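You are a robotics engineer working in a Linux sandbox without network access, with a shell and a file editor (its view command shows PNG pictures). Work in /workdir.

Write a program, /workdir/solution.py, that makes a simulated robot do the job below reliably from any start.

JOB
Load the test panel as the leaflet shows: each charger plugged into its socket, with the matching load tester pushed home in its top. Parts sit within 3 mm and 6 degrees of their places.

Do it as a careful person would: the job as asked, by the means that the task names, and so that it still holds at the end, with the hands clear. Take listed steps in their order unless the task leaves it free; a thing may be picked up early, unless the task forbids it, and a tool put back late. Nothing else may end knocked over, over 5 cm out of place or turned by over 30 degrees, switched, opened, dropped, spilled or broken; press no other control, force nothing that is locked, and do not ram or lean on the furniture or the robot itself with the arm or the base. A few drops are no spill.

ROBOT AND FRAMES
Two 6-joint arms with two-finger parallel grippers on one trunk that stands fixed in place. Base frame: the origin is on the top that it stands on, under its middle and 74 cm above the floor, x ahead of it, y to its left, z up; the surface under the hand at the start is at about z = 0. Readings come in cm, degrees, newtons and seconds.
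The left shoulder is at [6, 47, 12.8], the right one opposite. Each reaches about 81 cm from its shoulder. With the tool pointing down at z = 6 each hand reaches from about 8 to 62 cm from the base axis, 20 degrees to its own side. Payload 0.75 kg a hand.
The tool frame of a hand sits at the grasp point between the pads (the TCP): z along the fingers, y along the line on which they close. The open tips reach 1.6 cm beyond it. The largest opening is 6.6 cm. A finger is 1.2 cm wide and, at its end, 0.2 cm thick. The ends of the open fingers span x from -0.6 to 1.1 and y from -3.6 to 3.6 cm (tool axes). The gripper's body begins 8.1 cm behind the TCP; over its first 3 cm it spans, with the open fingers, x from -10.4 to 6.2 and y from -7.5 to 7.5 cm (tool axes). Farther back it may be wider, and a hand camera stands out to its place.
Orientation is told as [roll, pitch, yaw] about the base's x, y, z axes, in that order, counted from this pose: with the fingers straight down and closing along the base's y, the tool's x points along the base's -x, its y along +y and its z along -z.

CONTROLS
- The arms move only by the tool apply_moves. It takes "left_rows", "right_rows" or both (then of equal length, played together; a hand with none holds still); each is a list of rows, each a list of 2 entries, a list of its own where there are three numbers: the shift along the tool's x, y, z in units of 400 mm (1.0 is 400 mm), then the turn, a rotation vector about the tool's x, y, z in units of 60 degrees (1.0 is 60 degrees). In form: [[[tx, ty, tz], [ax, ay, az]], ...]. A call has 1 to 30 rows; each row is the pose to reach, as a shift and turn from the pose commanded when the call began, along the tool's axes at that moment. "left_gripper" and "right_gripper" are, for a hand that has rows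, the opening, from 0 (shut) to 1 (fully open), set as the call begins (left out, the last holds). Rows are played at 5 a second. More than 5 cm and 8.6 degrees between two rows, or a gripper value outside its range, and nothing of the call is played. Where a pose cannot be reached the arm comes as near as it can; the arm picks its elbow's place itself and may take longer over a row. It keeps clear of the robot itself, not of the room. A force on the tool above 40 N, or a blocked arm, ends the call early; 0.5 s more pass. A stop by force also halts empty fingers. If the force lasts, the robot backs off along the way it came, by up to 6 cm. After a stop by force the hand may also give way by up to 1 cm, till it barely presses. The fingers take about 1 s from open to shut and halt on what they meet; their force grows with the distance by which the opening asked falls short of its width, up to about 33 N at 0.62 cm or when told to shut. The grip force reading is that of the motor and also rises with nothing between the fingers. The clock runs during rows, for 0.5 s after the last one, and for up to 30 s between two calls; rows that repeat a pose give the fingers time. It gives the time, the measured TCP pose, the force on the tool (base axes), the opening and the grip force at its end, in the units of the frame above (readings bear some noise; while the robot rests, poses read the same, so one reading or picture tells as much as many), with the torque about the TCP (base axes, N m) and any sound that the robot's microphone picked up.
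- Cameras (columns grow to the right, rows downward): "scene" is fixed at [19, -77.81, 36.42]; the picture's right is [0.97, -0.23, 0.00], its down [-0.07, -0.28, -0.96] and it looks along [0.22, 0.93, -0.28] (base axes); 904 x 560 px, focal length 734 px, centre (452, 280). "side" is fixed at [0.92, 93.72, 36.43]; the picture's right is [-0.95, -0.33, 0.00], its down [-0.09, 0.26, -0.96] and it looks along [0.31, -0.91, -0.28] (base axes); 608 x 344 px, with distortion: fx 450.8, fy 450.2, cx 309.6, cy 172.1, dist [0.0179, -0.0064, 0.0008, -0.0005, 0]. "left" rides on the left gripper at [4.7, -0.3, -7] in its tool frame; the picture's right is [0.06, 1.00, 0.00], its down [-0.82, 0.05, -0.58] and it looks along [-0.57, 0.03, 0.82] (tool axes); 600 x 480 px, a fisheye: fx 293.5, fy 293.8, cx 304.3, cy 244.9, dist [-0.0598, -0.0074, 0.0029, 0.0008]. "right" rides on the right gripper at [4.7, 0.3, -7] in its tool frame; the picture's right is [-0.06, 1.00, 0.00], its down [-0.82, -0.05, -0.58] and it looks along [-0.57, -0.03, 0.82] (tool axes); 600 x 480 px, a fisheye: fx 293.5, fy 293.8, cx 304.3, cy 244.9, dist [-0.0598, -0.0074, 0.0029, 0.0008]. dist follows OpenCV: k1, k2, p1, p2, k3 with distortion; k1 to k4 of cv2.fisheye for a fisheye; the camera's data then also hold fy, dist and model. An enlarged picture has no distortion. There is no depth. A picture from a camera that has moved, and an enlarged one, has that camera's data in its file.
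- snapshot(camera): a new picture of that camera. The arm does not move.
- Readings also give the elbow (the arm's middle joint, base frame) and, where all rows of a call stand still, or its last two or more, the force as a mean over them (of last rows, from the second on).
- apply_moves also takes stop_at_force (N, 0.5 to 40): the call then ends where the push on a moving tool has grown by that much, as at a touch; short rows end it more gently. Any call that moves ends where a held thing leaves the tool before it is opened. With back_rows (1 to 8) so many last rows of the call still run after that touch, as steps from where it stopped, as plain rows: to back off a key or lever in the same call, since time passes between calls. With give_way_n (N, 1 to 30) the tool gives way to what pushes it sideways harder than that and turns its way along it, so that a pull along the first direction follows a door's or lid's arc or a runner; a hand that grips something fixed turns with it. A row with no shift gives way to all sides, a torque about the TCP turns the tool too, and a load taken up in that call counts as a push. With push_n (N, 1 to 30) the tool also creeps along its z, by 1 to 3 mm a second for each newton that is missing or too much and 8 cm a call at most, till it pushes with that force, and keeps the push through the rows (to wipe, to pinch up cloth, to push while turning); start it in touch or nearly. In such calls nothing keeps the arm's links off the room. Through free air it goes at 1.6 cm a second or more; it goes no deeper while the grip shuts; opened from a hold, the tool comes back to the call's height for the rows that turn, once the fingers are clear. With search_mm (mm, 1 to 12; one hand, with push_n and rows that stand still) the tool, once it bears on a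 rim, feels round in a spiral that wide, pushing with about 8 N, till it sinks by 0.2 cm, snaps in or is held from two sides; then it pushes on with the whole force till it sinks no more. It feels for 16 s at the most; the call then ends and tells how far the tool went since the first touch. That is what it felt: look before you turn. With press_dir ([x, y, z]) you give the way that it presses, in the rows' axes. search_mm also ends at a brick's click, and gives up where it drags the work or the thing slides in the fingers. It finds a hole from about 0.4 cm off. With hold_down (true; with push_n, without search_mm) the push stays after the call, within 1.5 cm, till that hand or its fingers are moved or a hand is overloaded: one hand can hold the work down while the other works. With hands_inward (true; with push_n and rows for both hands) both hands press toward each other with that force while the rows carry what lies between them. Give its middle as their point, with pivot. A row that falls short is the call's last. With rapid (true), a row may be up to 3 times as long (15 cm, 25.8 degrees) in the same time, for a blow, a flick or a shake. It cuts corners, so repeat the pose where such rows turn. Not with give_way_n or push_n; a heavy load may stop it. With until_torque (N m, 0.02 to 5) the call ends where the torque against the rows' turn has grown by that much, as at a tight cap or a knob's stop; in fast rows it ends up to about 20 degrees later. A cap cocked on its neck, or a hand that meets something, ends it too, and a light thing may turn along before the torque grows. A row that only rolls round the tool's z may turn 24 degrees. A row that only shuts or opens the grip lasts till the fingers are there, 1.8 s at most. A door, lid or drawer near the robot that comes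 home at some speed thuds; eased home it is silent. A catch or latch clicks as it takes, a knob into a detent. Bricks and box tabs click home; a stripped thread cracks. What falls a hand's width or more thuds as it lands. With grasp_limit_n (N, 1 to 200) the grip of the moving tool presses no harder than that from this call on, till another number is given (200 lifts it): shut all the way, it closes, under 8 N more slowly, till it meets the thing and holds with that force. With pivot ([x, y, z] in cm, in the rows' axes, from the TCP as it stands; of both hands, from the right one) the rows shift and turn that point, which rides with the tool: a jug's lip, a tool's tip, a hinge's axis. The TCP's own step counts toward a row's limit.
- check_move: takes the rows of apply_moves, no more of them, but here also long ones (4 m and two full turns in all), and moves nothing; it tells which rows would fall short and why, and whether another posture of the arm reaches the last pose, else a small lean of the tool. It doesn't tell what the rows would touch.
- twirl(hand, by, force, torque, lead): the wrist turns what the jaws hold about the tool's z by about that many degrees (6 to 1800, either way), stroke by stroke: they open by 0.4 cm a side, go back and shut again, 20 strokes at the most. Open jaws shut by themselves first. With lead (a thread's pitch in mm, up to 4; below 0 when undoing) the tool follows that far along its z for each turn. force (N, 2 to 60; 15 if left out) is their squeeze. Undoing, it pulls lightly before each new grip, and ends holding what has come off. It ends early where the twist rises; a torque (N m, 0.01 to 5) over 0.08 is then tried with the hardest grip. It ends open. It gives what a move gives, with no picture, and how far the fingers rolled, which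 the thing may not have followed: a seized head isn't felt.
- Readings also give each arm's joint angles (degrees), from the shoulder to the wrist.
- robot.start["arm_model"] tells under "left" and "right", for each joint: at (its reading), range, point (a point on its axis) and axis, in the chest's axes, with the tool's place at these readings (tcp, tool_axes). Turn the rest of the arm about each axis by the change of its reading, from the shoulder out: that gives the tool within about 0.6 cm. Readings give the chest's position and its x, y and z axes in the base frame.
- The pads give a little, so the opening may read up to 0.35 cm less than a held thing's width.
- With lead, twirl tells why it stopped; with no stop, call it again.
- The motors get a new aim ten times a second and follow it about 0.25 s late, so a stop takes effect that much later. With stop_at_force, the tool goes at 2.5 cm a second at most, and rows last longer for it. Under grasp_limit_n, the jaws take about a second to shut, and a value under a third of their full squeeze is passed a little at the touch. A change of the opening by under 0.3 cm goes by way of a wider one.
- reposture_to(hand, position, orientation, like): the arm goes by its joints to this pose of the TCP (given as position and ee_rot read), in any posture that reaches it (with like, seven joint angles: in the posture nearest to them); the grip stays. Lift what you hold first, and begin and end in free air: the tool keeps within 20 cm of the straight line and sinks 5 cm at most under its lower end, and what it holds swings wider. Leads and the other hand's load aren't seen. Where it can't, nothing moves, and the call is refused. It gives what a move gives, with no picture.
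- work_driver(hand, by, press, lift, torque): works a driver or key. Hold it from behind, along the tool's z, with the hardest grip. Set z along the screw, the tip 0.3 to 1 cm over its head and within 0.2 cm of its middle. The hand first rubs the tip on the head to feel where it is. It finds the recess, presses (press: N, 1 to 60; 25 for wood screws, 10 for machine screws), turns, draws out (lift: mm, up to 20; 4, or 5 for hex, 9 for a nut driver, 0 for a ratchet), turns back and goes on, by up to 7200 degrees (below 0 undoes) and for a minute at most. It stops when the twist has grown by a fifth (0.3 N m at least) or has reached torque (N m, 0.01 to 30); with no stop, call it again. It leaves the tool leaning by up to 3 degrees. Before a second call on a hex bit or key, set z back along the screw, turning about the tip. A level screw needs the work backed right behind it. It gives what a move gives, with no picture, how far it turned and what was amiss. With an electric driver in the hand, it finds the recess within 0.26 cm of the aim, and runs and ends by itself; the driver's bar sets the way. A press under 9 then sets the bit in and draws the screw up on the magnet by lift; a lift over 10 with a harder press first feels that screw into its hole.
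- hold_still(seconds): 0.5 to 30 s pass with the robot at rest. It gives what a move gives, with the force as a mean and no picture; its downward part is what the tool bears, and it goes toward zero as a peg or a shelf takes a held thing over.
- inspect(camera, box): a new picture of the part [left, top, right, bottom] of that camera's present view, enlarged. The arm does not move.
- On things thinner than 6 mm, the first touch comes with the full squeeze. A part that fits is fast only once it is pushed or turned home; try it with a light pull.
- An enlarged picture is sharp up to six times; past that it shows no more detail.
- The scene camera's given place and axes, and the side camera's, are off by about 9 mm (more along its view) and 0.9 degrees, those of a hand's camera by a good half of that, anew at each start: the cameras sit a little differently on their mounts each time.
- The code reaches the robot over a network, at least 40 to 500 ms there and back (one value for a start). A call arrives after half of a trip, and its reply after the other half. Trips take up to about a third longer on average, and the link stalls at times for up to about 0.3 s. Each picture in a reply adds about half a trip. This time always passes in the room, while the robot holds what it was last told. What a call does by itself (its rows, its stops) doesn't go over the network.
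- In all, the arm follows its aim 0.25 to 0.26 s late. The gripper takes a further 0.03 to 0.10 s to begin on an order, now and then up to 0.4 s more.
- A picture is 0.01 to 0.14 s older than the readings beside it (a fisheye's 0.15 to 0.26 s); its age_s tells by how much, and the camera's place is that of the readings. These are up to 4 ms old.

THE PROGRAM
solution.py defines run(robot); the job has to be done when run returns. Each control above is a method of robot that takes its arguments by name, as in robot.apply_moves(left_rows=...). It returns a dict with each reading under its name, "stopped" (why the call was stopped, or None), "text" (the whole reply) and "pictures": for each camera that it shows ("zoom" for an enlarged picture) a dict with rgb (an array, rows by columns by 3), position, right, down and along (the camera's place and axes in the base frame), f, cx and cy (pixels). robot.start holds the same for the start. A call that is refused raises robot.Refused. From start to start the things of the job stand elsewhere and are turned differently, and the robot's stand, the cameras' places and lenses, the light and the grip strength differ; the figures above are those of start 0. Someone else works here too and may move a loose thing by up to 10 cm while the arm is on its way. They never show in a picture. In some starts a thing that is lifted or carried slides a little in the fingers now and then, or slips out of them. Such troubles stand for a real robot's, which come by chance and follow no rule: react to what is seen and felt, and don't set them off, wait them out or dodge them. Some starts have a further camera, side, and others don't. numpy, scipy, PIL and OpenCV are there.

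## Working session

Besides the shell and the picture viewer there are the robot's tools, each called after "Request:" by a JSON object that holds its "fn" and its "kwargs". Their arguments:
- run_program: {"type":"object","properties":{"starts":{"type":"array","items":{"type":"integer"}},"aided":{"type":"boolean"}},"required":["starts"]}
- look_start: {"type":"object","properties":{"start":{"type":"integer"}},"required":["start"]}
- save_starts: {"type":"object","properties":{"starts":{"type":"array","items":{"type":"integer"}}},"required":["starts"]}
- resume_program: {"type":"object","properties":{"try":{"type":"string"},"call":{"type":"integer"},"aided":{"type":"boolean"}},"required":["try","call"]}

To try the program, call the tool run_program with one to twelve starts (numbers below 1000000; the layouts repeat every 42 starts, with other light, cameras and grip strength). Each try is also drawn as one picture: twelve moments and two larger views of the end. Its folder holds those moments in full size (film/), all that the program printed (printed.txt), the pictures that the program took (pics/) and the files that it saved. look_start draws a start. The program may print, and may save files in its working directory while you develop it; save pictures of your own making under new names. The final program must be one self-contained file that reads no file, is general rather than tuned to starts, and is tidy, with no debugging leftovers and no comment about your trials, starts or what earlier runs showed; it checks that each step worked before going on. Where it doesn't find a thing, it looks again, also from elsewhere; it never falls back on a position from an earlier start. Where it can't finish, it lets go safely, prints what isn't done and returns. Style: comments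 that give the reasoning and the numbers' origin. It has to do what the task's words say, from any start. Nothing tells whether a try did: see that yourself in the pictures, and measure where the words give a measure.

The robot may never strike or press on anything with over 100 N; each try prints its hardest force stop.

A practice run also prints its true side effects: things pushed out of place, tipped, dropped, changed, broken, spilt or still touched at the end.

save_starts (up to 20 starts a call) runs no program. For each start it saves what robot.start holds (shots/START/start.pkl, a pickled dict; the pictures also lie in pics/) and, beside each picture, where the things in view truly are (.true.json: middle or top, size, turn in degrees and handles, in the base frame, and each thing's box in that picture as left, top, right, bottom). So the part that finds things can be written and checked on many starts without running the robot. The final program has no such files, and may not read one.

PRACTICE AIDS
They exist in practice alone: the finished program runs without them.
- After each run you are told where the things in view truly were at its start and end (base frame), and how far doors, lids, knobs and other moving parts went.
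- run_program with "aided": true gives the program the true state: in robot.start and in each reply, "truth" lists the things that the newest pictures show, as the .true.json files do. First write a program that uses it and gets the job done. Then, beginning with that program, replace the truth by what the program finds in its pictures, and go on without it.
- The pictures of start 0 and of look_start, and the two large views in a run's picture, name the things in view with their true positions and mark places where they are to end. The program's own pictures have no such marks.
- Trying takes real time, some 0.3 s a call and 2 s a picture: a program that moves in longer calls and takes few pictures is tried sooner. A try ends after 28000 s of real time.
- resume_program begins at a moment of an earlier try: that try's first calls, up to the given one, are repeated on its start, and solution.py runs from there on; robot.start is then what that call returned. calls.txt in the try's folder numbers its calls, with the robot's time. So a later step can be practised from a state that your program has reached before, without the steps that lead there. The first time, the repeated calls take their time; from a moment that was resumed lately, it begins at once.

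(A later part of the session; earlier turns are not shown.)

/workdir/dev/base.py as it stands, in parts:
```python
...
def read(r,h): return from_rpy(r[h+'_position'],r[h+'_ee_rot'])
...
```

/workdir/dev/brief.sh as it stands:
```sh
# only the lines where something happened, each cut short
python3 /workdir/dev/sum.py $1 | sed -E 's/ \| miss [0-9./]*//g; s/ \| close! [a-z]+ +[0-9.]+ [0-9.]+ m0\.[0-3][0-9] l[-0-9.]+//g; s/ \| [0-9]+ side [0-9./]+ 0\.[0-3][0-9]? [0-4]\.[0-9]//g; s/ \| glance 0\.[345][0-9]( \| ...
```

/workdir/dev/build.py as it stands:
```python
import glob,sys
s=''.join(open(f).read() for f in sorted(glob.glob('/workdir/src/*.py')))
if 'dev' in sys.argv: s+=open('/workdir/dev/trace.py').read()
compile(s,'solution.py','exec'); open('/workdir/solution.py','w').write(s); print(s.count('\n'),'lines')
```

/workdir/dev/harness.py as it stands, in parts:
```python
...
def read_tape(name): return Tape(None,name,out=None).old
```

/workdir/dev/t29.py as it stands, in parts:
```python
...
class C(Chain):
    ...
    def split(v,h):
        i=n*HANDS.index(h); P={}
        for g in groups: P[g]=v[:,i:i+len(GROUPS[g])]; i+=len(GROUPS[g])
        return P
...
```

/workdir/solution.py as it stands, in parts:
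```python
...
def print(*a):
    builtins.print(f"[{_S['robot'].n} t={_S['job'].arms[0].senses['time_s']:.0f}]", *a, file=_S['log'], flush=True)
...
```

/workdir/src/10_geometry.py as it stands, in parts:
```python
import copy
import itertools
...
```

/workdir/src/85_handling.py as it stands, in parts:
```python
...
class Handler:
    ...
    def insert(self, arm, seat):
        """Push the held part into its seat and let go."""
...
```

Request:
{"fn": "run_program", "kwargs": {"starts": [858102,352382,494262,951055,898181,730311,40756,641651]}}

```text
start 858102: the program ran to its end; ended at 6 s after 3 calls; force stops 0; side effects: none; picture: runs/048_start858102/film.png
truly, at the start (base frame, cm): white fast charger middle [22.2, 26.7, 1.4], turned -155.0 degrees; yellow load tester middle [40.6, -30.8, 3.8], turned -90.0 degrees; black fast charger middle [50.6, 12.4, 1.4], turned 94.0 degrees; red load tester middle [40.6, -20.2, 3.8], turned -90.0 degrees; green fast charger middle [50.8, 32.0, 1.4], turned -20.0 degrees; blue load tester middle [40.6, -25.5, 3.8], turned -90.0 degrees; green fast charger middle [40.3, 48.0, 1.4], turned 68.0 degrees; blue load tester middle [33.4, -25.5, 3.8], turned -90.0 degrees; white fast charger middle [22.1, 40.2, 1.4], turned -31.0 degrees; yellow load tester middle [33.4, -30.8, 3.8], turned -90.0 degrees; black fast charger middle [43.7, 16.0, 3.3], turned 179.0 degrees; red load tester middle [33.4, -20.2, 3.8], turned -90.0 degrees; leaflet middle [66.6, 1.6, 13.3], turned -89.0 degrees
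truly, at the end (base frame, cm): white fast charger middle [22.2, 26.7, 1.4], turned -155.0 degrees; yellow load tester middle [40.6, -30.8, 3.8], turned -90.0 degrees; black fast charger middle [50.6, 12.4, 1.4], turned 94.0 degrees; red load tester middle [40.6, -20.2, 3.8], turned -90.0 degrees; green fast charger middle [50.8, 32.0, 1.4], turned -20.0 degrees; blue load tester middle [40.6, -25.5, 3.8], turned -90.0 degrees; green fast charger middle [40.3, 48.0, 1.4], turned 68.0 degrees; blue load tester middle [33.4, -25.5, 3.8], turned -90.0 degrees; white fast charger middle [22.1, 40.2, 1.4], turned -31.0 degrees; yellow load tester middle [33.4, -30.8, 3.8], turned -90.0 degrees; black fast charger middle [43.7, 16.0, 3.3], turned 179.0 degrees; red load tester middle [33.4, -20.2, 3.8], turned -90.0 degrees

start 352382: the program ran to its end; ended at 5 s after 3 calls; force stops 0; side effects: none; picture: runs/048_start352382/film.png
truly, at the start (base frame, cm): white fast charger middle [17.7, 21.3, 1.4], turned -171.0 degrees; yellow load tester middle [35.6, -40.8, 3.8], turned -90.0 degrees; black fast charger middle [15.9, 35.3, 1.4], turned -57.0 degrees; red load tester middle [35.6, -30.2, 3.8], turned -90.0 degrees; green fast charger middle [44.5, -11.3, 1.4], turned -86.0 degrees; blue load tester middle [35.6, -35.5, 3.8], turned -90.0 degrees; green fast charger middle [10.9, 5.9, 1.4], turned -128.0 degrees; blue load tester middle [28.4, -35.5, 3.8], turned -90.0 degrees; white fast charger middle [30.0, 6.3, 4.2], turned -32.0 degrees; yellow load tester middle [28.4, -40.8, 3.8], turned -90.0 degrees; black fast charger middle [43.8, 24.8, 1.4], turned 77.0 degrees; red load tester middle [28.4, -30.2, 3.8], turned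 -90.0 degrees; leaflet middle [58.2, -2.4, 13.3], turned -88.0 degrees
truly, at the end (base frame, cm): white fast charger middle [17.7, 21.3, 1.4], turned -171.0 degrees; yellow load tester middle [35.6, -40.8, 3.8], turned -90.0 degrees; black fast charger middle [15.9, 35.3, 1.4], turned -57.0 degrees; red load tester middle [35.6, -30.2, 3.8], turned -90.0 degrees; green fast charger middle [44.5, -11.3, 1.4], turned -86.0 degrees; blue load tester middle [35.6, -35.5, 3.8], turned -90.0 degrees; green fast charger middle [10.9, 5.9, 1.4], turned -128.0 degrees; blue load tester middle [28.4, -35.5, 3.8], turned -90.0 degrees; white fast charger middle [30.0, 6.3, 4.2], turned -32.0 degrees; yellow load tester middle [28.4, -40.8, 3.8], turned -90.0 degrees; black fast charger middle [43.8, 24.8, 1.4], turned 77.0 degrees; red load tester middle [28.4, -30.2, 3.8], turned -90.0 degrees; leaflet middle [58.2, -2.4, 13.3], turned -88.0 degrees

start 494262: the program ran to its end; ended at 5 s after 3 calls; force stops 0; side effects: none; picture: runs/048_start494262/film.png
truly, at the start (base frame, cm): white fast charger middle [34.8, 33.7, 1.4], turned -134.0 degrees; yellow load tester middle [40.6, -45.8, 3.8], turned -90.0 degrees; black fast charger middle [46.5, 14.0, 1.4], turned 19.0 degrees; red load tester middle [40.6, -35.2, 3.8], turned -90.0 degrees; green fast charger middle [49.0, 4.9, 1.4], turned -89.0 degrees; blue load tester middle [40.6, -40.5, 3.8], turned -90.0 degrees; green fast charger middle [13.2, -6.6, 1.4], turned -30.0 degrees; blue load tester middle [33.4, -40.5, 3.8], turned -90.0 degrees; white fast charger middle [16.6, 18.6, 1.4], turned -36.0 degrees; yellow load tester middle [33.4, -45.8, 3.8], turned -90.0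 degrees; black fast charger middle [25.2, 11.0, 1.4], turned -31.0 degrees; red load tester middle [33.4, -35.2, 3.8], turned -90.0 degrees; leaflet middle [63.4, -8.3, 13.3], turned -83.0 degrees
truly, at the end (base frame, cm): white fast charger middle [34.8, 33.7, 1.4], turned -134.0 degrees; yellow load tester middle [40.6, -45.8, 3.8], turned -90.0 degrees; black fast charger middle [46.5, 14.0, 1.4], turned 19.0 degrees; red load tester middle [40.6, -35.2, 3.8], turned -90.0 degrees; green fast charger middle [49.0, 4.9, 1.4], turned -89.0 degrees; blue load tester middle [40.6, -40.5, 3.8], turned -90.0 degrees; green fast charger middle [13.2, -6.6, 1.4], turned -30.0 degrees; blue load tester middle [33.4, -40.5, 3.8], turned -90.0 degrees; white fast charger middle [16.6, 18.6, 1.4], turned -36.0 degrees; yellow load tester middle [33.4, -45.8, 3.8], turned -90.0 degrees; black fast charger middle [25.2, 11.0, 1.4], turned -31.0 degrees; red load tester middle [33.4, -35.2, 3.8], turned -90.0 degrees

start 951055: the program ran to its end; ended at 7 s after 3 calls; force stops 0; side effects: none; picture: runs/048_start951055/film.png
truly, at the start (base frame, cm): white fast charger middle [35.5, 50.8, 1.4], turned 88.0 degrees; yellow load tester middle [30.6, -25.8, 3.8], turned -90.0 degrees; black fast charger middle [5.8, 15.2, 1.4], turned -128.0 degrees; red load tester middle [30.6, -15.2, 3.8], turned -90.0 degrees; green fast charger middle [4.6, 29.3, 1.4], turned -39.0 degrees; blue load tester middle [30.6, -20.5, 3.8], turned -90.0 degrees; green fast charger middle [37.6, 22.6, 1.4], turned 161.0 degrees; blue load tester middle [23.4, -20.5, 3.8], turned -90.0 degrees; white fast charger middle [23.4, 39.7, 4.2], turned -90.0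 degrees; yellow load tester middle [23.4, -25.8, 3.8], turned -90.0 degrees; black fast charger middle [48.1, 33.9, 1.4], turned 77.0 degrees; red load tester middle [23.4, -15.2, 3.8], turned -90.0 degrees; leaflet middle [53.2, 1.9, 13.3], turned -89.0 degrees
truly, at the end (base frame, cm): white fast charger middle [35.5, 50.8, 1.4], turned 88.0 degrees; yellow load tester middle [30.6, -25.8, 3.8], turned -90.0 degrees; black fast charger middle [5.8, 15.2, 1.4], turned -128.0 degrees; red load tester middle [30.6, -15.2, 3.8], turned -90.0 degrees; green fast charger middle [4.6, 29.3, 1.4], turned -39.0 degrees; blue load tester middle [30.6, -20.5, 3.8], turned -90.0 degrees; green fast charger middle [37.6, 22.6, 1.4], turned 161.0 degrees; blue load tester middle [23.4, -20.5, 3.8], turned -90.0 degrees; white fast charger middle [23.4, 39.7, 4.2], turned -90.0 degrees; yellow load tester middle [23.4, -25.8, 3.8], turned -90.0 degrees; black fast charger middle [48.1, 33.9, 1.4], turned 77.0 degrees; red load tester middle [23.4, -15.2, 3.8], turned -90.0 degrees; leaflet middle [53.2, 1.9, 13.3], turned -89.0 degrees

start 898181: the program ran to its end; ended at 5 s after 3 calls; force stops 0; side effects: none; picture: runs/048_start898181/film.png
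truly, at the start (base frame, cm): white fast charger middle [17.4, 28.0, 1.4], turned 133.0 degrees; yellow load tester middle [40.6, -35.8, 3.8], turned -90.0 degrees; black fast charger middle [49.0, 10.9, 1.4], turned -94.0 degrees; red load tester middle [40.6, -25.2, 3.8], turned -90.0 degrees; green fast charger middle [47.4, 1.1, 1.4], turned 18.0 degrees; blue load tester middle [40.6, -30.5, 3.8], turned -90.0 degrees; green fast charger middle [48.7, -8.5, 1.4], turned -143.0 degrees; blue load tester middle [33.4, -30.5, 3.8], turned -90.0 degrees; white fast charger middle [39.4, 11.0, 2.2], turned -117.0 degrees; yellow load tester middle [33.4, -35.8, 3.8], turned -90.0 degrees; black fast charger middle [29.8, 38.7, 1.4], turned 142.0 degrees; red load tester middle [33.4, -25.2, 3.8], turned -90.0 degrees; leaflet middle [64.4, -8.7, 13.3], turned -89.0 degrees
truly, at the end (base frame, cm): white fast charger middle [17.4, 28.0, 1.4], turned 133.0 degrees; yellow load tester middle [40.6, -35.8, 3.8], turned -90.0 degrees; black fast charger middle [49.0, 10.9, 1.4], turned -94.0 degrees; red load tester middle [40.6, -25.2, 3.8], turned -90.0 degrees; green fast charger middle [47.4, 1.1, 1.4], turned 18.0 degrees; blue load tester middle [40.6, -30.5, 3.8], turned -90.0 degrees; green fast charger middle [48.7, -8.5, 1.4], turned -143.0 degrees; blue load tester middle [33.4, -30.5, 3.8], turned -90.0 degrees; white fast charger middle [39.4, 11.0, 2.2], turned -117.0 degrees; yellow load tester middle [33.4, -35.8, 3.8], turned -90.0 degrees; black fast charger middle [29.8, 38.7, 1.4], turned 142.0 degrees; red load tester middle [33.4, -25.2, 3.8], turned -90.0 degrees

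start 730311: the program ran to its end; ended at 4 s after 3 calls; force stops 0; side effects: none; picture: runs/048_start730311/film.png
truly, at the start (base frame, cm): white fast charger middle [38.6, 50.6, 1.4], turned 150.0 degrees; yellow load tester middle [40.6, -25.8, 3.8], turned -90.0 degrees; black fast charger middle [12.9, 24.4, 1.4], turned -95.0 degrees; red load tester middle [40.6, -15.2, 3.8], turned -90.0 degrees; green fast charger middle [17.4, 37.1, 1.4], turned -147.0 degrees; blue load tester middle [40.6, -20.5, 3.8], turned -90.0 degrees; green fast charger middle [22.2, 23.8, 1.4], turned 135.0 degrees; blue load tester middle [33.4, -20.5, 3.8], turned -90.0 degrees; white fast charger middle [48.1, 16.7, 1.4], turned 51.0 degrees; yellow load tester middle [33.4, -25.8, 3.8], turned -90.0 degrees; black fast charger middle [58.5, 34.0, 1.4], turned -122.0 degrees; red load tester middle [33.4, -15.2, 3.8], turned -90.0 degrees; leaflet middle [64.2, 6.1, 13.3], turned -88.0 degrees
truly, at the end (base frame, cm): white fast charger middle [38.6, 50.6, 1.4], turned 150.0 degrees; yellow load tester middle [40.6, -25.8, 3.8], turned -90.0 degrees; black fast charger middle [12.9, 24.4, 1.4], turned -95.0 degrees; red load tester middle [40.6, -15.2, 3.8], turned -90.0 degrees; green fast charger middle [17.4, 37.1, 1.4], turned -147.0 degrees; blue load tester middle [40.6, -20.5, 3.8], turned -90.0 degrees; green fast charger middle [22.2, 23.8, 1.4], turned 135.0 degrees; blue load tester middle [33.4, -20.5, 3.8], turned -90.0 degrees; white fast charger middle [48.1, 16.7, 1.4], turned 51.0 degrees; yellow load tester middle [33.4, -25.8, 3.8], turned -90.0 degrees; black fast charger middle [58.5, 34.0, 1.4], turned -122.0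 degrees; red load tester middle [33.4, -15.2, 3.8], turned -90.0 degrees

start 40756: the program ran to its end; ended at 6 s after 3 calls; force stops 0; side effects: none; picture: runs/048_start40756/film.png
truly, at the start (base frame, cm): white fast charger middle [41.3, 30.4, 1.4], turned 161.0 degrees; yellow load tester middle [35.6, -30.8, 3.8], turned -90.0 degrees; black fast charger middle [31.4, 43.4, 1.4], turned -99.0 degrees; red load tester middle [35.6, -20.2, 3.8], turned -90.0 degrees; green fast charger middle [44.2, -7.6, 1.4], turned 24.0 degrees; blue load tester middle [35.6, -25.5, 3.8], turned -90.0 degrees; green fast charger middle [45.3, 4.3, 1.4], turned -28.0 degrees; blue load tester middle [28.4, -25.5, 3.8], turned -90.0 degrees; white fast charger middle [12.4, 16.4, 1.4], turned -148.0 degrees; yellow load tester middle [28.4, -30.8, 3.8], turned -90.0 degrees; black fast charger middle [11.8, 34.3, 1.4], turned 7.0 degrees; red load tester middle [28.4, -20.2, 3.8], turned -90.0 degrees; leaflet middle [61.5, 10.9, 13.3], turned -87.0 degrees
truly, at the end (base frame, cm): white fast charger middle [41.3, 30.4, 1.4], turned 161.0 degrees; yellow load tester middle [35.6, -30.8, 3.8], turned -90.0 degrees; black fast charger middle [31.4, 43.4, 1.4], turned -99.0 degrees; red load tester middle [35.6, -20.2, 3.8], turned -90.0 degrees; green fast charger middle [44.2, -7.6, 1.4], turned 24.0 degrees; blue load tester middle [35.6, -25.5, 3.8], turned -90.0 degrees; green fast charger middle [45.3, 4.3, 1.4], turned -28.0 degrees; blue load tester middle [28.4, -25.5, 3.8], turned -90.0 degrees; white fast charger middle [12.4, 16.4, 1.4], turned -148.0 degrees; yellow load tester middle [28.4, -30.8, 3.8], turned -90.0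 degrees; black fast charger middle [11.8, 34.3, 1.4], turned 7.0 degrees; red load tester middle [28.4, -20.2, 3.8], turned -90.0 degrees; leaflet middle [61.5, 10.9, 13.3], turned -87.0 degrees

start 641651: the program ran to its end; ended at 6 s after 3 calls; force stops 0; side effects: none; picture: runs/048_start641651/film.png
truly, at the start (base frame, cm): white fast charger middle [37.2, 51.7, 1.4], turned 8.0 degrees; yellow load tester middle [40.6, -25.8, 3.8], turned -90.0 degrees; black fast charger middle [53.9, 43.2, 1.4], turned -25.0 degrees; red load tester middle [40.6, -15.2, 3.8], turned -90.0 degrees; green fast charger middle [18.2, 21.8, 1.4], turned 69.0 degrees; blue load tester middle [40.6, -20.5, 3.8], turned -90.0 degrees; green fast charger middle [16.2, 27.6, 1.4], turned -123.0 degrees; blue load tester middle [33.4, -20.5, 3.8], turned -90.0 degrees; white fast charger middle [50.1, 24.4, 1.4], turned 39.0 degrees; yellow load tester middle [33.4, -25.8, 3.8], turned -90.0 degrees; black fast charger middle [27.1, 25.7, 1.4], turned 1.0 degrees; red load tester middle [33.4, -15.2, 3.8], turned -90.0 degrees; leaflet middle [66.4, 6.3, 13.3], turned -91.0 degrees
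truly, at the end (base frame, cm): white fast charger middle [37.2, 51.7, 1.4], turned 8.0 degrees; yellow load tester middle [40.6, -25.8, 3.8], turned -90.0 degrees; black fast charger middle [53.9, 43.2, 1.4], turned -25.0 degrees; red load tester middle [40.6, -15.2, 3.8], turned -90.0 degrees; green fast charger middle [18.2, 21.8, 1.4], turned 69.0 degrees; blue load tester middle [40.6, -20.5, 3.8], turned -90.0 degrees; green fast charger middle [16.2, 27.6, 1.4], turned -123.0 degrees; blue load tester middle [33.4, -20.5, 3.8], turned -90.0 degrees; white fast charger middle [50.1, 24.4, 1.4], turned 39.0 degrees; yellow load tester middle [33.4, -25.8, 3.8], turned -90.0 degrees; black fast charger middle [27.1, 25.7, 1.4], turned 1.0 degrees; red load tester middle [33.4, -15.2, 3.8], turned -90.0 degrees
```

```bash
cd /workdir; sh dev/brief.sh 048 300 80
```

```text
== 048_start352382
  File "solution.py", line 2359, in run
    job.work(); job.finish()
    ~~~~~~~~^^
  File "solution.py", line 2256, in work
    self.scout.calibrate()
    ~~~~~~~~~~~~~~~~~~~~^^
  File "solution.py", line 1481, in calibrate
    self.wide_view(np.array([x, y * arm.side, 5]), direction(90 * arm.side, 65), 42, [arm])
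    ~~~~~~~~~~~~~~^^^^^^^^^^^^^^^^^^^^^^^^^^^^^^^^^^^^^^^^^^^^^^^^^^^^^^^^^^^^^^^^^^^^^^^^^
  File "solution.py", line 1465, in wide_view
    arm = self.go_to_see(target, way, distance, arms, **wishes)
  File "solution.py", line 1435, in go_to_see
    with contextlib.suppress(NoWay):
         ^^^^^^^^^^
NameError: name 'contextlib' is not defined. Did you forget to import 'contextlib'?
 | 3 Traceback (most recent call last): | 3 cpu 1 panel [0. 0. 0.]
== 048_start40756
  File "solution.py", line 2359, in run
    job.work(); job.finish()
    ~~~~~~~~^^
  File "solution.py", line 2256, in work
    self.scout.calibrate()
    ~~~~~~~~~~~~~~~~~~~~^^
  File "solution.py", line 1481, in calibrate
    self.wide_view(np.array([x, y * arm.side, 5]), direction(90 * arm.side, 65), 42, [arm])
    ~~~~~~~~~~~~~~^^^^^^^^^^^^^^^^^^^^^^^^^^^^^^^^^^^^^^^^^^^^^^^^^^^^^^^^^^^^^^^^^^^^^^^^^
  File "solution.py", line 1465, in wide_view
    arm = self.go_to_see(target, way, distance, arms, **wishes)
  File "solution.py", line 1435, in go_to_see
    with contextlib.suppress(NoWay):
         ^^^^^^^^^^
NameError: name 'contextlib' is not defined. Did you forget to import 'contextlib'?
 | 3 Traceback (most recent call last): | 3 cpu 1 panel [0. 0. 0.]
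== 048_start494262
  File "solution.py", line 2359, in run
    job.work(); job.finish()
    ~~~~~~~~^^
  File "solution.py", line 2256, in work
    self.scout.calibrate()
    ~~~~~~~~~~~~~~~~~~~~^^
  File "solution.py", line 1481, in calibrate
    self.wide_view(np.array([x, y * arm.side, 5]), direction(90 * arm.side, 65), 42, [arm])
    ~~~~~~~~~~~~~~^^^^^^^^^^^^^^^^^^^^^^^^^^^^^^^^^^^^^^^^^^^^^^^^^^^^^^^^^^^^^^^^^^^^^^^^^
  File "solution.py", line 1465, in wide_view
    arm = self.go_to_see(target, way, distance, arms, **wishes)
  File "solution.py", line 1435, in go_to_see
    with contextlib.suppress(NoWay):
         ^^^^^^^^^^
NameError: name 'contextlib' is not defined. Did you forget to import 'contextlib'?
 | 3 Traceback (most recent call last): | 3 cpu 1 panel [0. 0. 0.]
== 048_start641651
  File "solution.py", line 2359, in run
    job.work(); job.finish()
    ~~~~~~~~^^
  File "solution.py", line 2256, in work
    self.scout.calibrate()
    ~~~~~~~~~~~~~~~~~~~~^^
  File "solution.py", line 1481, in calibrate
    self.wide_view(np.array([x, y * arm.side, 5]), direction(90 * arm.side, 65), 42, [arm])
    ~~~~~~~~~~~~~~^^^^^^^^^^^^^^^^^^^^^^^^^^^^^^^^^^^^^^^^^^^^^^^^^^^^^^^^^^^^^^^^^^^^^^^^^
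  File "solution.py", line 1465, in wide_view
    arm = self.go_to_see(target, way, distance, arms, **wishes)
  File "solution.py", line 1435, in go_to_see
    with contextlib.suppress(NoWay):
         ^^^^^^^^^^
NameError: name 'contextlib' is not defined. Did you forget to import 'contextlib'?
 | 3 Traceback (most recent call last): | 3 cpu 1 panel [0. 0. 0.]
== 048_start730311
  File "solution.py", line 2359, in run
    job.work(); job.finish()
    ~~~~~~~~^^
  File "solution.py", line 2256, in work
    self.scout.calibrate()
    ~~~~~~~~~~~~~~~~~~~~^^
  File "solution.py", line 1481, in calibrate
    self.wide_view(np.array([x, y * arm.side, 5]), direction(90 * arm.side, 65), 42, [arm])
    ~~~~~~~~~~~~~~^^^^^^^^^^^^^^^^^^^^^^^^^^^^^^^^^^^^^^^^^^^^^^^^^^^^^^^^^^^^^^^^^^^^^^^^^
  File "solution.py", line 1465, in wide_view
    arm = self.go_to_see(target, way, distance, arms, **wishes)
```

```bash
cd /workdir; grep -n "^import copy" src/*; sed -i 's/^import copy$/import contextlib\nimport copy/' src/10_geometry.py; python3 dev/build.py; sed -n 8,14p solution.py; cat > dev/names.py <<'E'
import builtins,dis,types
src=open('/workdir/solution.py').read(); code=compile(src,'solution.py','exec'); g={'__name__':'s'}; exec(code,g)
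def walk(c):
    for i in dis.get_instructions(c):
        if i.opname=='LOAD_GLOBAL' and i.argval not in g and not hasattr(builtins,i.argval): print('UNDEFINED',i.argval,c.co_name)
    for k in c.co_consts:
        if isinstance(k,types.CodeType): walk(k)
walk(code); print('names checked')
E
python3 dev/names.py; diff bak/08/clean_solution.py solution.py; python3 dev/build.py dev; rm -rf runs/048_*/tape.pkl
```

```text
src/10_geometry.py:1:import copy
2287 lines
"""
import contextlib
import copy
import itertools

import cv2
import numpy as np
names checked
8a9
> import contextlib
772a774,777
> class NoWay(Setback):
>     """An arm has stayed where it was, for want of a clear way."""
> 
> 
983c988
<         raise Setback(f"the {self.hand} arm finds no clear way")
---
>         raise NoWay(f"the {self.hand} arm finds no clear way")
1422c1427
<         """Bring the better placed camera to where it sees the target. Returns that arm, if there is one."""
---
>         """Bring the better placed camera to where it sees the target. Returns that arm, if one gets there."""
1428,1434c1433,1439
<         if not options:
<             return None
<         _, _, arm, posture = min(options)
<         if arm.other.part is None:
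<             arm.other.park()
<         arm.travel(posture, rest=3)  # the rest lets the arm and the late picture come to a stand
<         return arm
---
>         for _, _, arm, posture in sorted(options):
>             if arm.other.part is None:
>                 arm.other.park()
>             with contextlib.suppress(NoWay):
>                 arm.travel(posture, rest=3)  # the rest lets the arm and the late picture come to a stand
>                 return arm
>         return None
1587,1593c1592,1599
<         arm = self.go_to_see(place, direction(heading(across), 25), 24, [holder.other], without=[holder.part])
<         if arm is None:
<             return []
<         self.sight_panel(arm.look())
<         picture = arm.look(place, 14).among(self.bench.solids([holder.part]), place, 6)
<         arm.park()
<         return [picture]
---
>         for way in (across, -across):  # from its own side first
>             arm = self.go_to_see(place, direction(heading(way), 25), 24, [holder.other], without=[holder.part])
>             if arm is not None:
>                 self.sight_panel(arm.look())
>                 picture = arm.look(place, 14).among(self.bench.solids([holder.part]), place, 6)
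>                 arm.park()
>                 return [picture]
>         return []
2061a2068,2069
>         # The readings show the soft arm stretch by half a millimetre as it takes up a push, so it aims that much short.
>         short = seat @ shift(0, 0.05 * arm.side, 0)
2065c2073
<                 if not self.bring(arm, seat, part.model.stem + np.array([2.5, 1.4, 0.7, 0.22])):
---
>                 if not self.bring(arm, short, part.model.stem + np.array([2.5, 1.4, 0.7, 0.22])):
2363 lines
```

Request:
{"fn": "run_program", "kwargs": {"starts": [858102,352382,494262,951055,898181,730311,40756,641651]}}

```text
start 858102: the simulator could not run this start; take another

start 352382: the simulator could not run this start; take another

start 494262: the program ran to its end; ended at 788 s after 380 calls; force stops 0; side effects: none; picture: runs/049_start494262/film.png
truly, at the start (base frame, cm): white fast charger middle [34.8, 33.7, 1.4], turned -134.0 degrees; yellow load tester middle [40.6, -45.8, 3.8], turned -90.0 degrees; black fast charger middle [46.5, 14.0, 1.4], turned 19.0 degrees; red load tester middle [40.6, -35.2, 3.8], turned -90.0 degrees; green fast charger middle [49.0, 4.9, 1.4], turned -89.0 degrees; blue load tester middle [40.6, -40.5, 3.8], turned -90.0 degrees; green fast charger middle [13.2, -6.6, 1.4], turned -30.0 degrees; blue load tester middle [33.4, -40.5, 3.8], turned -90.0 degrees; white fast charger middle [16.6, 18.6, 1.4], turned -36.0 degrees; yellow load tester middle [33.4, -45.8, 3.8], turned -90.0 degrees; black fast charger middle [25.2, 11.0, 1.4], turned -31.0 degrees; red load tester middle [33.4, -35.2, 3.8], turned -90.0 degrees; leaflet middle [63.4, -8.3, 13.3], turned -83.0 degrees
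truly, at the end (base frame, cm): white fast charger middle [37.5, -6.0, 6.6], turned 90.0 degrees; yellow load tester middle [37.5, -6.1, 12.2], turned 90.0 degrees; black fast charger middle [28.5, -22.0, 6.6], turned 90.0 degrees; red load tester middle [37.5, -13.8, 12.2], turned -90.0 degrees; green fast charger middle [28.5, -6.0, 6.6], turned 90.0 degrees; blue load tester middle [37.5, -21.9, 12.2], turned -90.0 degrees; green fast charger middle [37.5, -22.0, 6.6], turned 90.0 degrees; blue load tester middle [28.5, -6.0, 12.2], turned -90.0 degrees; white fast charger middle [28.5, -14.0, 6.6], turned 90.0 degrees; yellow load tester middle [28.6, -13.9, 12.2], turned 90.0 degrees; black fast charger middle [37.5, -13.9, 6.6], turned 90.0 degrees; red load tester middle [28.5, -21.9, 12.2], turned -90.0 degrees

start 951055: the simulator could not run this start; take another

start 898181: the program ran to its end; ended at 986 s after 458 calls; force stops 0; side effects: none; picture: runs/049_start898181/film.png
truly, at the start (base frame, cm): white fast charger middle [17.4, 28.0, 1.4], turned 133.0 degrees; yellow load tester middle [40.6, -35.8, 3.8], turned -90.0 degrees; black fast charger middle [49.0, 10.9, 1.4], turned -94.0 degrees; red load tester middle [40.6, -25.2, 3.8], turned -90.0 degrees; green fast charger middle [47.4, 1.1, 1.4], turned 18.0 degrees; blue load tester middle [40.6, -30.5, 3.8], turned -90.0 degrees; green fast charger middle [48.7, -8.5, 1.4], turned -143.0 degrees; blue load tester middle [33.4, -30.5, 3.8], turned -90.0 degrees; white fast charger middle [39.4, 11.0, 2.2], turned -117.0 degrees; yellow load tester middle [33.4, -35.8, 3.8], turned -90.0 degrees; black fast charger middle [29.8, 38.7, 1.4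], turned 142.0 degrees; red load tester middle [33.4, -25.2, 3.8], turned -90.0 degrees; leaflet middle [64.4, -8.7, 13.3], turned -89.0 degrees
truly, at the end (base frame, cm): white fast charger middle [37.5, 4.0, 6.6], turned 90.0 degrees; yellow load tester middle [28.5, -4.0, 12.2], turned 90.0 degrees; black fast charger middle [28.5, -12.0, 6.6], turned 90.0 degrees; red load tester middle [28.6, -12.0, 12.2], turned 90.0 degrees; green fast charger middle [37.5, -12.0, 6.6], turned 90.0 degrees; blue load tester middle [37.5, -12.0, 12.2], turned 90.0 degrees; green fast charger middle [28.5, 4.0, 6.6], turned 90.0 degrees; blue load tester middle [28.5, 4.1, 12.2], turned -90.0 degrees; white fast charger middle [28.5, -4.0, 6.6], turned 90.0 degrees; yellow load tester middle [37.5, 4.0, 12.2], turned 89.0 degrees; black fast charger middle [37.5, -4.0, 6.6], turned 90.0 degrees; red load tester middle [37.5, -4.1, 12.2], turned 90.0 degrees

start 730311: the program ran to its end; ended at 849 s after 404 calls; force stops 0; side effects: none; picture: runs/049_start730311/film.png
truly, at the start (base frame, cm): white fast charger middle [38.6, 50.6, 1.4], turned 150.0 degrees; yellow load tester middle [40.6, -25.8, 3.8], turned -90.0 degrees; black fast charger middle [12.9, 24.4, 1.4], turned -95.0 degrees; red load tester middle [40.6, -15.2, 3.8], turned -90.0 degrees; green fast charger middle [17.4, 37.1, 1.4], turned -147.0 degrees; blue load tester middle [40.6, -20.5, 3.8], turned -90.0 degrees; green fast charger middle [22.2, 23.8, 1.4], turned 135.0 degrees; blue load tester middle [33.4, -20.5, 3.8], turned -90.0 degrees; white fast charger middle [48.1, 16.7, 1.4], turned 51.0 degrees; yellow load tester middle [33.4, -25.8, 3.8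], turned -90.0 degrees; black fast charger middle [58.5, 34.0, 1.4], turned -122.0 degrees; red load tester middle [33.4, -15.2, 3.8], turned -90.0 degrees; leaflet middle [64.2, 6.1, 13.3], turned -88.0 degrees
truly, at the end (base frame, cm): white fast charger middle [37.5, 14.0, 6.6], turned 90.0 degrees; yellow load tester middle [37.5, 14.2, 12.2], turned -90.0 degrees; black fast charger middle [37.5, 6.0, 6.6], turned 90.0 degrees; red load tester middle [37.5, 6.1, 12.2], turned -90.0 degrees; green fast charger middle [28.5, 14.0, 6.6], turned 90.0 degrees; blue load tester middle [37.5, -2.0, 12.2], turned -90.0 degrees; green fast charger middle [37.5, -2.0, 6.6], turned 90.0 degrees; blue load tester middle [28.5, 14.1, 12.2], turned -90.0 degrees; white fast charger middle [28.5, 6.0, 6.6], turned 90.0 degrees; yellow load tester middle [28.5, 6.0, 12.2], turned -90.0 degrees; black fast charger middle [28.5, -2.0, 6.6], turned 90.0 degrees; red load tester middle [28.5, -2.0, 12.2], turned -90.0 degrees

start 40756: the program ran to its end; ended at 1013 s after 430 calls; force stops 0; side effects: none; picture: runs/049_start40756/film.png
truly, at the start (base frame, cm): white fast charger middle [41.3, 30.4, 1.4], turned 161.0 degrees; yellow load tester middle [35.6, -30.8, 3.8], turned -90.0 degrees; black fast charger middle [31.4, 43.4, 1.4], turned -99.0 degrees; red load tester middle [35.6, -20.2, 3.8], turned -90.0 degrees; green fast charger middle [44.2, -7.6, 1.4], turned 24.0 degrees; blue load tester middle [35.6, -25.5, 3.8], turned -90.0 degrees; green fast charger middle [45.3, 4.3, 1.4], turned -28.0 degrees; blue load tester middle [28.4, -25.5, 3.8], turned -90.0 degrees; white fast charger middle [12.4, 16.4, 1.4], turned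 -148.0 degrees; yellow load tester middle [28.4, -30.8, 3.8], turned -90.0 degrees; black fast charger middle [11.8, 34.3, 1.4], turned 7.0 degrees; red load tester middle [28.4, -20.2, 3.8], turned -90.0 degrees; leaflet middle [61.5, 10.9, 13.3], turned -87.0 degrees
truly, at the end (base frame, cm): white fast charger middle [23.5, 1.0, 6.6], turned -90.0 degrees; yellow load tester middle [23.5, 1.0, 12.2], turned 90.0 degrees; black fast charger middle [23.5, -7.0, 6.6], turned 90.0 degrees; red load tester middle [23.5, -7.0, 12.2], turned 90.0 degrees; green fast charger middle [32.5, -7.0, 6.6], turned 90.0 degrees; blue load tester middle [23.5, 9.0, 12.2], turned -90.0 degrees; green fast charger middle [23.5, 9.0, 6.6], turned 90.0 degrees; blue load tester middle [32.5, -6.9, 12.2], turned 90.0 degrees; white fast charger middle [32.5, 9.0, 6.6], turned 90.0 degrees; yellow load tester middle [32.5, 8.9, 12.3], turned 90.0 degrees; black fast charger middle [32.5, 1.0, 6.6], turned 90.0 degrees; red load tester middle [32.5, 1.2, 12.2], turned 91.0 degrees

start 641651: the simulator could not run this start; take another
```

```bash
cd /workdir; sh dev/brief.sh 049 300 60
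```

```text
== 049_start352382
== 049_start40756
58 gre c R seat c3.5 w4.4 54>36t | glance 0.08 NONE | 61 !green charger is no longer where it was | close! green  5.24 3.82 m0.71 l2.8
146 bla c L rest c1.7 w4.4 6>6t | 161 side 0.17/0.63 1.25 19.5
402 red t R seat c0.6 w2.2 0>0t | 4:S -0.02 5s | 430 The panel is loaded. | 430 cpu 116 panel [28.23  0.92  0.33]
== 049_start494262
156 bla c R seat c3.9 w4.4 54>36t | 2nd
353 red t R seat c0.6 w2.2 0>0t | 4:S -0.06 4s | 380 The panel is loaded. | 380 cpu 93 panel [ 32.97 -14.09  -0.19]
== 049_start641651
== 049_start730311
133 bla c L seat c4.7 w4.4 54>36t | 2nd
376 red t R seat c0.8 w1.3 6>6u | 4:S -0.03 4s | 404 The panel is loaded. | 404 cpu 104 panel [32.9   6.11  0.13]
== 049_start858102
== 049_start898181
85 bla c L seat c4.3 w4.4 54>36t | 2nd | 105 stop: row 1 (row 1: the arm can't take that pose from this posture; short by 0.0 cm and 3.0 degrees)
213 whi c L seat c1.7 w2.8 66>24t | 4:no 0.26 4s | 235 side 0.63/0.72 0.1 5.3 | plain:no 0.29 6s | 238 stop: row 1 (row 1: the arm can't take that pose from this posture; short by 0.0 cm and 3.0 degrees) | 240 !white charger is not home yet | thumb:S -0.12 5s
430 red t R seat c0.6 w2.2 0>0t | 4:S -0.05 3s | 458 The panel is loaded. | 458 cpu 116 panel [33.29 -3.75  0.42]
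== 049_start951055
```

```bash
cd /workdir; ls runs/049_start858102 runs/049_start352382; for f in dev/e_press.py dev/e_press2.py dev/e_press3.py dev/mkexp.py; do echo "== $f"; cat $f; done; cat src/40_arms.py | sed -n 1,85p
```

```text
runs/049_start352382:
log.txt
pics
printed.txt
solution.py
tape.pkl

runs/049_start858102:
log.txt
pics
printed.txt
solution.py
tape.pkl
== dev/e_press.py
def show(arm,tag): print(tag,arm.tool[:3,3],'F',arm.reading('force'),'heard',arm.heard,str(arm.senses.get('stopped'))[:110])
def thumb(job,arm,part,frame,force=30,**o):
    top=frame@shift(0,0,2.5); top=pose(job.bench.calibration.panel()[:3,:3],top[:3,3])
    tools=top@HALF_TURNS@pose(HAND_DOWN)@shift(-0.35,0,-1.65)
    tool=tools[np.argmax(arm.reserve(arm.chain.solve(tools)))]
    arm.grip(2.4); arm.travel(arm.chain.solve(moved(tool,2.5*Z)))
    for r in (1.2,0.4): arm.slide(moved(tool,r*Z),0.3)
    show(arm,'over')
    arm.play([arm.aim]*5,push_n=force,press_dir=(-arm.aim[2,:3]).tolist(),**o); show(arm,'thumb'); print(arm.tool[:3,3]-tool[:3,3],apart(arm.tool,tool),arm.senses['time_s'])
    arm.slide(moved(tool,5*Z),1); show(arm,'up')
def experiment(job):
    arm=[a for a in job.arms if a.part][0]; part=arm.part; h=job.handler
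    if MODE==1: h.push(arm,30,search_mm=1); show(arm,'search1')
    if MODE==2:
        arm.play([arm.aim]*15,push_n=30,press_dir=(-arm.aim[2,:3]).tolist(),give_way_n=2); show(arm,'giveway')
    h.release(arm); show(arm,'released')
    if 'snap' not in arm.heard:
        f=job.scout.look_closely(part); part.frame=f.frame
        thumb(job,arm,part,f.frame,**({'search_mm':1} if MODE==1 else {}))
    job.scout.look_closely(part)
== dev/e_press2.py
def show(arm,tag): print(tag,arm.tool[:3,3],'F',arm.reading('force'),'heard',arm.heard,str(arm.senses.get('stopped'))[:210])
def press(arm,force):
    a=arm.tool
    arm.play([moved(arm.aim,-d*Z) for d in np.arange(0.25,6.1,0.25)],stop_at_force=force); show(arm,'press'); print(arm.tool[:3,3]-a[:3,3],apart(arm.tool,a),arm.senses['time_s'],arm.senses.get(arm.hand+'_mean force'))
def thumb(job,arm,part,frame,force=30):
    top=frame@shift(0,0,2.5); top=pose(job.bench.calibration.panel()[:3,:3],top[:3,3])
    tools=top@HALF_TURNS@pose(HAND_DOWN)@shift(-0.35,0,-1.65)
    tool=tools[np.argmax(arm.reserve(arm.chain.solve(tools)))]
    arm.grip(2.4); arm.travel(arm.chain.solve(moved(tool,2.5*Z)))
    for r in (1.2,0.4): arm.slide(moved(tool,r*Z),0.3)
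    show(arm,'over'); press(arm,force)
    arm.slide(moved(tool,5*Z),1); show(arm,'up')
def experiment(job):
    arm=[a for a in job.arms if a.part][0]; part=arm.part; h=job.handler
    if MODE==1: press(arm,28)
    h.release(arm); show(arm,'released')
    if 'snap' not in arm.heard:
        f=job.scout.look_closely(part); part.frame=f.frame
        thumb(job,arm,part,f.frame,38)
    job.scout.look_closely(part)
== dev/e_press3.py
def show(arm,tag): print(tag,arm.tool[:3,3],arm.reading('ee_rot'),'F',arm.reading('force'),'M',arm.reading('moment'),'heard',arm.heard,str(arm.senses.get('stopped'))[:60])
def thumb(job,arm,part,frame,gap=2.4,side=0,rows=10,**o):
    top=frame@shift(0,side,2.5); top=pose(job.bench.calibration.panel()[:3,:3],top[:3,3])
    tools=top@HALF_TURNS@pose(HAND_DOWN)@shift(-0.35,0,-1.65)
    tool=tools[np.argmax(arm.reserve(arm.chain.solve(tools)))]
    arm.grip(gap); arm.travel(arm.chain.solve(moved(tool,2.5*Z)))
    for r in (1.2,0.4): arm.slide(moved(tool,r*Z),0.3)
    show(arm,'over'); arm.play([arm.aim]*rows,press_dir=(-arm.aim[2,:3]).tolist(),**o); show(arm,f'thumb {gap} {side} {o}')
    arm.play([arm.aim]*3,press_dir=(-arm.aim[2,:3]).tolist(),push_n=1); show(arm,'relaxed'); print(arm.senses['time_s'])
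    print(arm.slide(moved(tool,5*Z)),arm.tool[:3,3]-tool[:3,3]); show(arm,'up')
def experiment(job):
    arm=[a for a in job.arms if a.part][0]; part=arm.part; h=job.handler
    show(arm,'start')
    if MODE==1:
        arm.play([arm.aim]*15,push_n=30,press_dir=(-arm.aim[2,:3]).tolist(),give_way_n=2); show(arm,'giveway')
    h.release(arm); show(arm,'released')
    for o in TRIES:
        f=job.scout.look_closely(part); part.frame=f.frame
        if 'snap' in arm.heard: return
        if o.get('side'): o['side']*=-np.sign(f.frame[:3,2]@f.frame[:3,1]*0+f.frame[2,1]*-1)
        thumb(job,arm,part,f.frame,**o)
    job.scout.look_closely(part)
== dev/mkexp.py
# mkexp.py SOURCE UPTO FILE : the source run's own code replays its tape, then the experiment goes on live
import sys
src,upto,f=sys.argv[1:4]
s=open(f'/workdir/runs/{src}/solution.py').read()
s+=f'''
class _Done(BaseException): pass
class _Tape(Tape):
    def __getattr__(s,name):
        call=Tape.__getattr__(s,name)
        def c(**kw):
            if s.n=={upto} and not _S.get('live'): _S['live']=True; raise _Done()
            return call(**kw)
        return c
def run(robot):
    _S['log']=open('/dev/null','w'); robot=_S['robot']=_Tape(robot,'{src}',{upto}); job=_S['job']=Job(robot)
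    try: job.work()
    except _Done: pass
    _S['log']=sys.stdout
    experiment(job)
'''+open(f).read()
open('/workdir/solution.py','w').write(s)

# ---------------------------------------------------------------- the arms

# Link lengths as robot.start["arm_model"] gives them: the elbow lies 30 cm up and 6 cm forward of
# the shoulder, the forearm is 30 cm long, and the three wrist axes meet 20 cm behind the TCP.
UPPER_ARM, FOREARM, WRIST = np.array([6.0, 0, 30.0]), 30.0, 20.0
HAND_DOWN = np.diag([-1.0, 1.0, -1.0])
FLANGE = turn(-90 * Y) @ HAND_DOWN
# The joints' ranges less a reserve for sag. The elbow stays bent and the wrist bent one way, which
# keeps the arm off its singular postures and gives each pose exactly one set of joint angles.
JOINT_LOW = np.array([-150, -95, 24, -165, 14, -168])
JOINT_HIGH = np.array([150, 66, 168, 165, 121, 168])
OPEN = 6.6

# The gripper behind the fingers, measured in side views: rail, hand camera, the unused camera
# housing on the other side, motor and wrist.
HAND_SOLIDS = [box((-2.7, -7.5, -10.8), (2.7, 7.5, -8.1)),
               box((2.7, -1.3, -9.9), (6.3, 1.3, -6.9)),
               Solid([(x, y, z) for y in (-2.6, 2.6) for x, z in
                      ((-10.5, -10.4), (-11.9, -12.9), (-7.6, -14.8), (-3.5, -14.0), (-3.5, -12.0))]),
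               box((-4.0, -2.6, -14.5), (2.4, 2.6, -9.3)),
               box((-3.3, -3.3, -22.5), (3.3, 3.3, -14.5))]


def surface_points(solid, spacing):
    """Points spread over a solid's surface."""
    points = []
    for a, b, c in solid.points[ConvexHull(solid.points).simplices]:
        count = int(max(norm(a - b), norm(b - c), norm(c - a)) / spacing * 2) + 1
        points += [a + (b - a) * i / count + (c - a) * j / count
                   for i in range(count + 1) for j in range(count + 1 - i)]
    points = np.array(points)
    _, first = np.unique(np.floor(points / spacing), axis=0, return_index=True)
    return np.unique(np.concatenate([solid.points, points[first]]), axis=0)


HAND_POINTS = np.concatenate(list(map(surface_points, HAND_SOLIDS, (1.5, 1.3, 1.5, 2.5, 2.5))))
FINGER_POINTS = np.concatenate(list(map(surface_points, FINGER_SOLIDS[1], (0.8, 1.4))))


def finger_points(gap):
    points = FINGER_POINTS + gap / 2 * Y
    return np.concatenate([points, points * (1, -1, 1)])


def gripper_solids(tool, gap):
    return finger_solids(tool, gap) + [solid.at(tool) for solid in HAND_SOLIDS]


class Chain:
    """Closed-form kinematics of one arm: as its readings have it, or on its calibrated foot."""

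    def __init__(self, start, hand, calibration=None):
        model = start["arm_model"][hand]
        self.hand, self.calibration = hand, calibration
        self.shoulder = np.add(model["point"][1], start["chest position"])
        self.sense = np.sign(model["axis"][0][2])  # the arms' turning joints are mirrored

    def base(self):
        return moved(self.calibration.foot(self.hand) if self.calibration else pose(), self.shoulder)

    def links(self, joints):
        """The elbow's place, the wrist's place and the tool's pose."""
        q = np.moveaxis(joints, -1, 0)[..., None]
        base = self.base()
        axes = base[..., :3, :3] @ turn(self.sense * q[0] * Z) @ turn(q[1] * Y)
        elbow = base[..., :3, 3] + axes @ UPPER_ARM
        axes = axes @ turn((q[2] - 90) * Y)
        wrist = elbow + FOREARM * axes[..., 0]
        axes = axes @ turn(self.sense * q[3] * X) @ turn(q[4] * Y) @ turn(self.sense * q[5] * X) @ FLANGE
        return elbow, wrist, pose(axes, wrist + WRIST * axes[..., 2])

    def forward(self, joints):
        return self.links(joints)[2]

    def solve(self, tools):
        """Joint angles for a pose or a stack of poses; beyond its reach the arm is taken as straight."""
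        tools = inverse(self.base()) @ tools
        wrist = tools[..., :3, 3] - WRIST * tools[..., :3, 2]
        upper, crook, span = norm(UPPER_ARM), np.arctan2(UPPER_ARM[0], UPPER_ARM[2]), norm(wrist)
        swing = np.arctan2(wrist[..., 1], wrist[..., 0])
        at_shoulder = np.arccos(np.clip((upper ** 2 + span ** 2 - FOREARM ** 2) / (2 * upper * span), -1, 1))
        at_elbow = np.arccos(np.clip((upper ** 2 + FOREARM ** 2 - span ** 2) / (2 * upper * FOREARM), -1, 1))
        lean = np.arctan2(norm(wrist[..., :2]), wrist[..., 2]) - at_shoulder - crook
        bend = np.pi - at_elbow + crook
```

```bash
cd /workdir; tail -3 runs/049_start858102/log.txt runs/049_start352382/log.txt runs/049_start951055/log.txt runs/049_start641651/log.txt | cut -c1-200; cat runs/049_start858102/printed.txt; nproc; free -g; cat > /tmp/pf.py <<'E'
import sys,glob,pickle,os; sys.path.insert(0,'dev')
from harness import read_tape
out=[]
for d in sorted(glob.glob('runs/0[34]*/tape.pkl')):
    if os.path.getsize(d)<1e7: continue
    name=d.split('/')[1]
    t=read_tape(name); prev=None
    for k,e in enumerate(t):
        if not isinstance(e[2],dict): continue
        r={a:b for a,b in e[2].items() if a not in('pictures','truth')}
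        if e[0]=='apply_moves' and e[1].get('push_n',0)>10:
            out.append((name,k,e[1],prev,r))
        if e[0]=='apply_moves': prev=r
    st={a:b for a,b in t[0][2].items() if a!='pictures'}
pickle.dump((st,out),open('/tmp/pushes.pkl','wb')); print(len(out))
E
python3 /tmp/pf.py
```

```text
2
               total        used        free      shared  buff/cache   available
Mem:               3           0           3           0           0           3
Swap:              0           0           0
94tail: option used in invalid context -- 3
```

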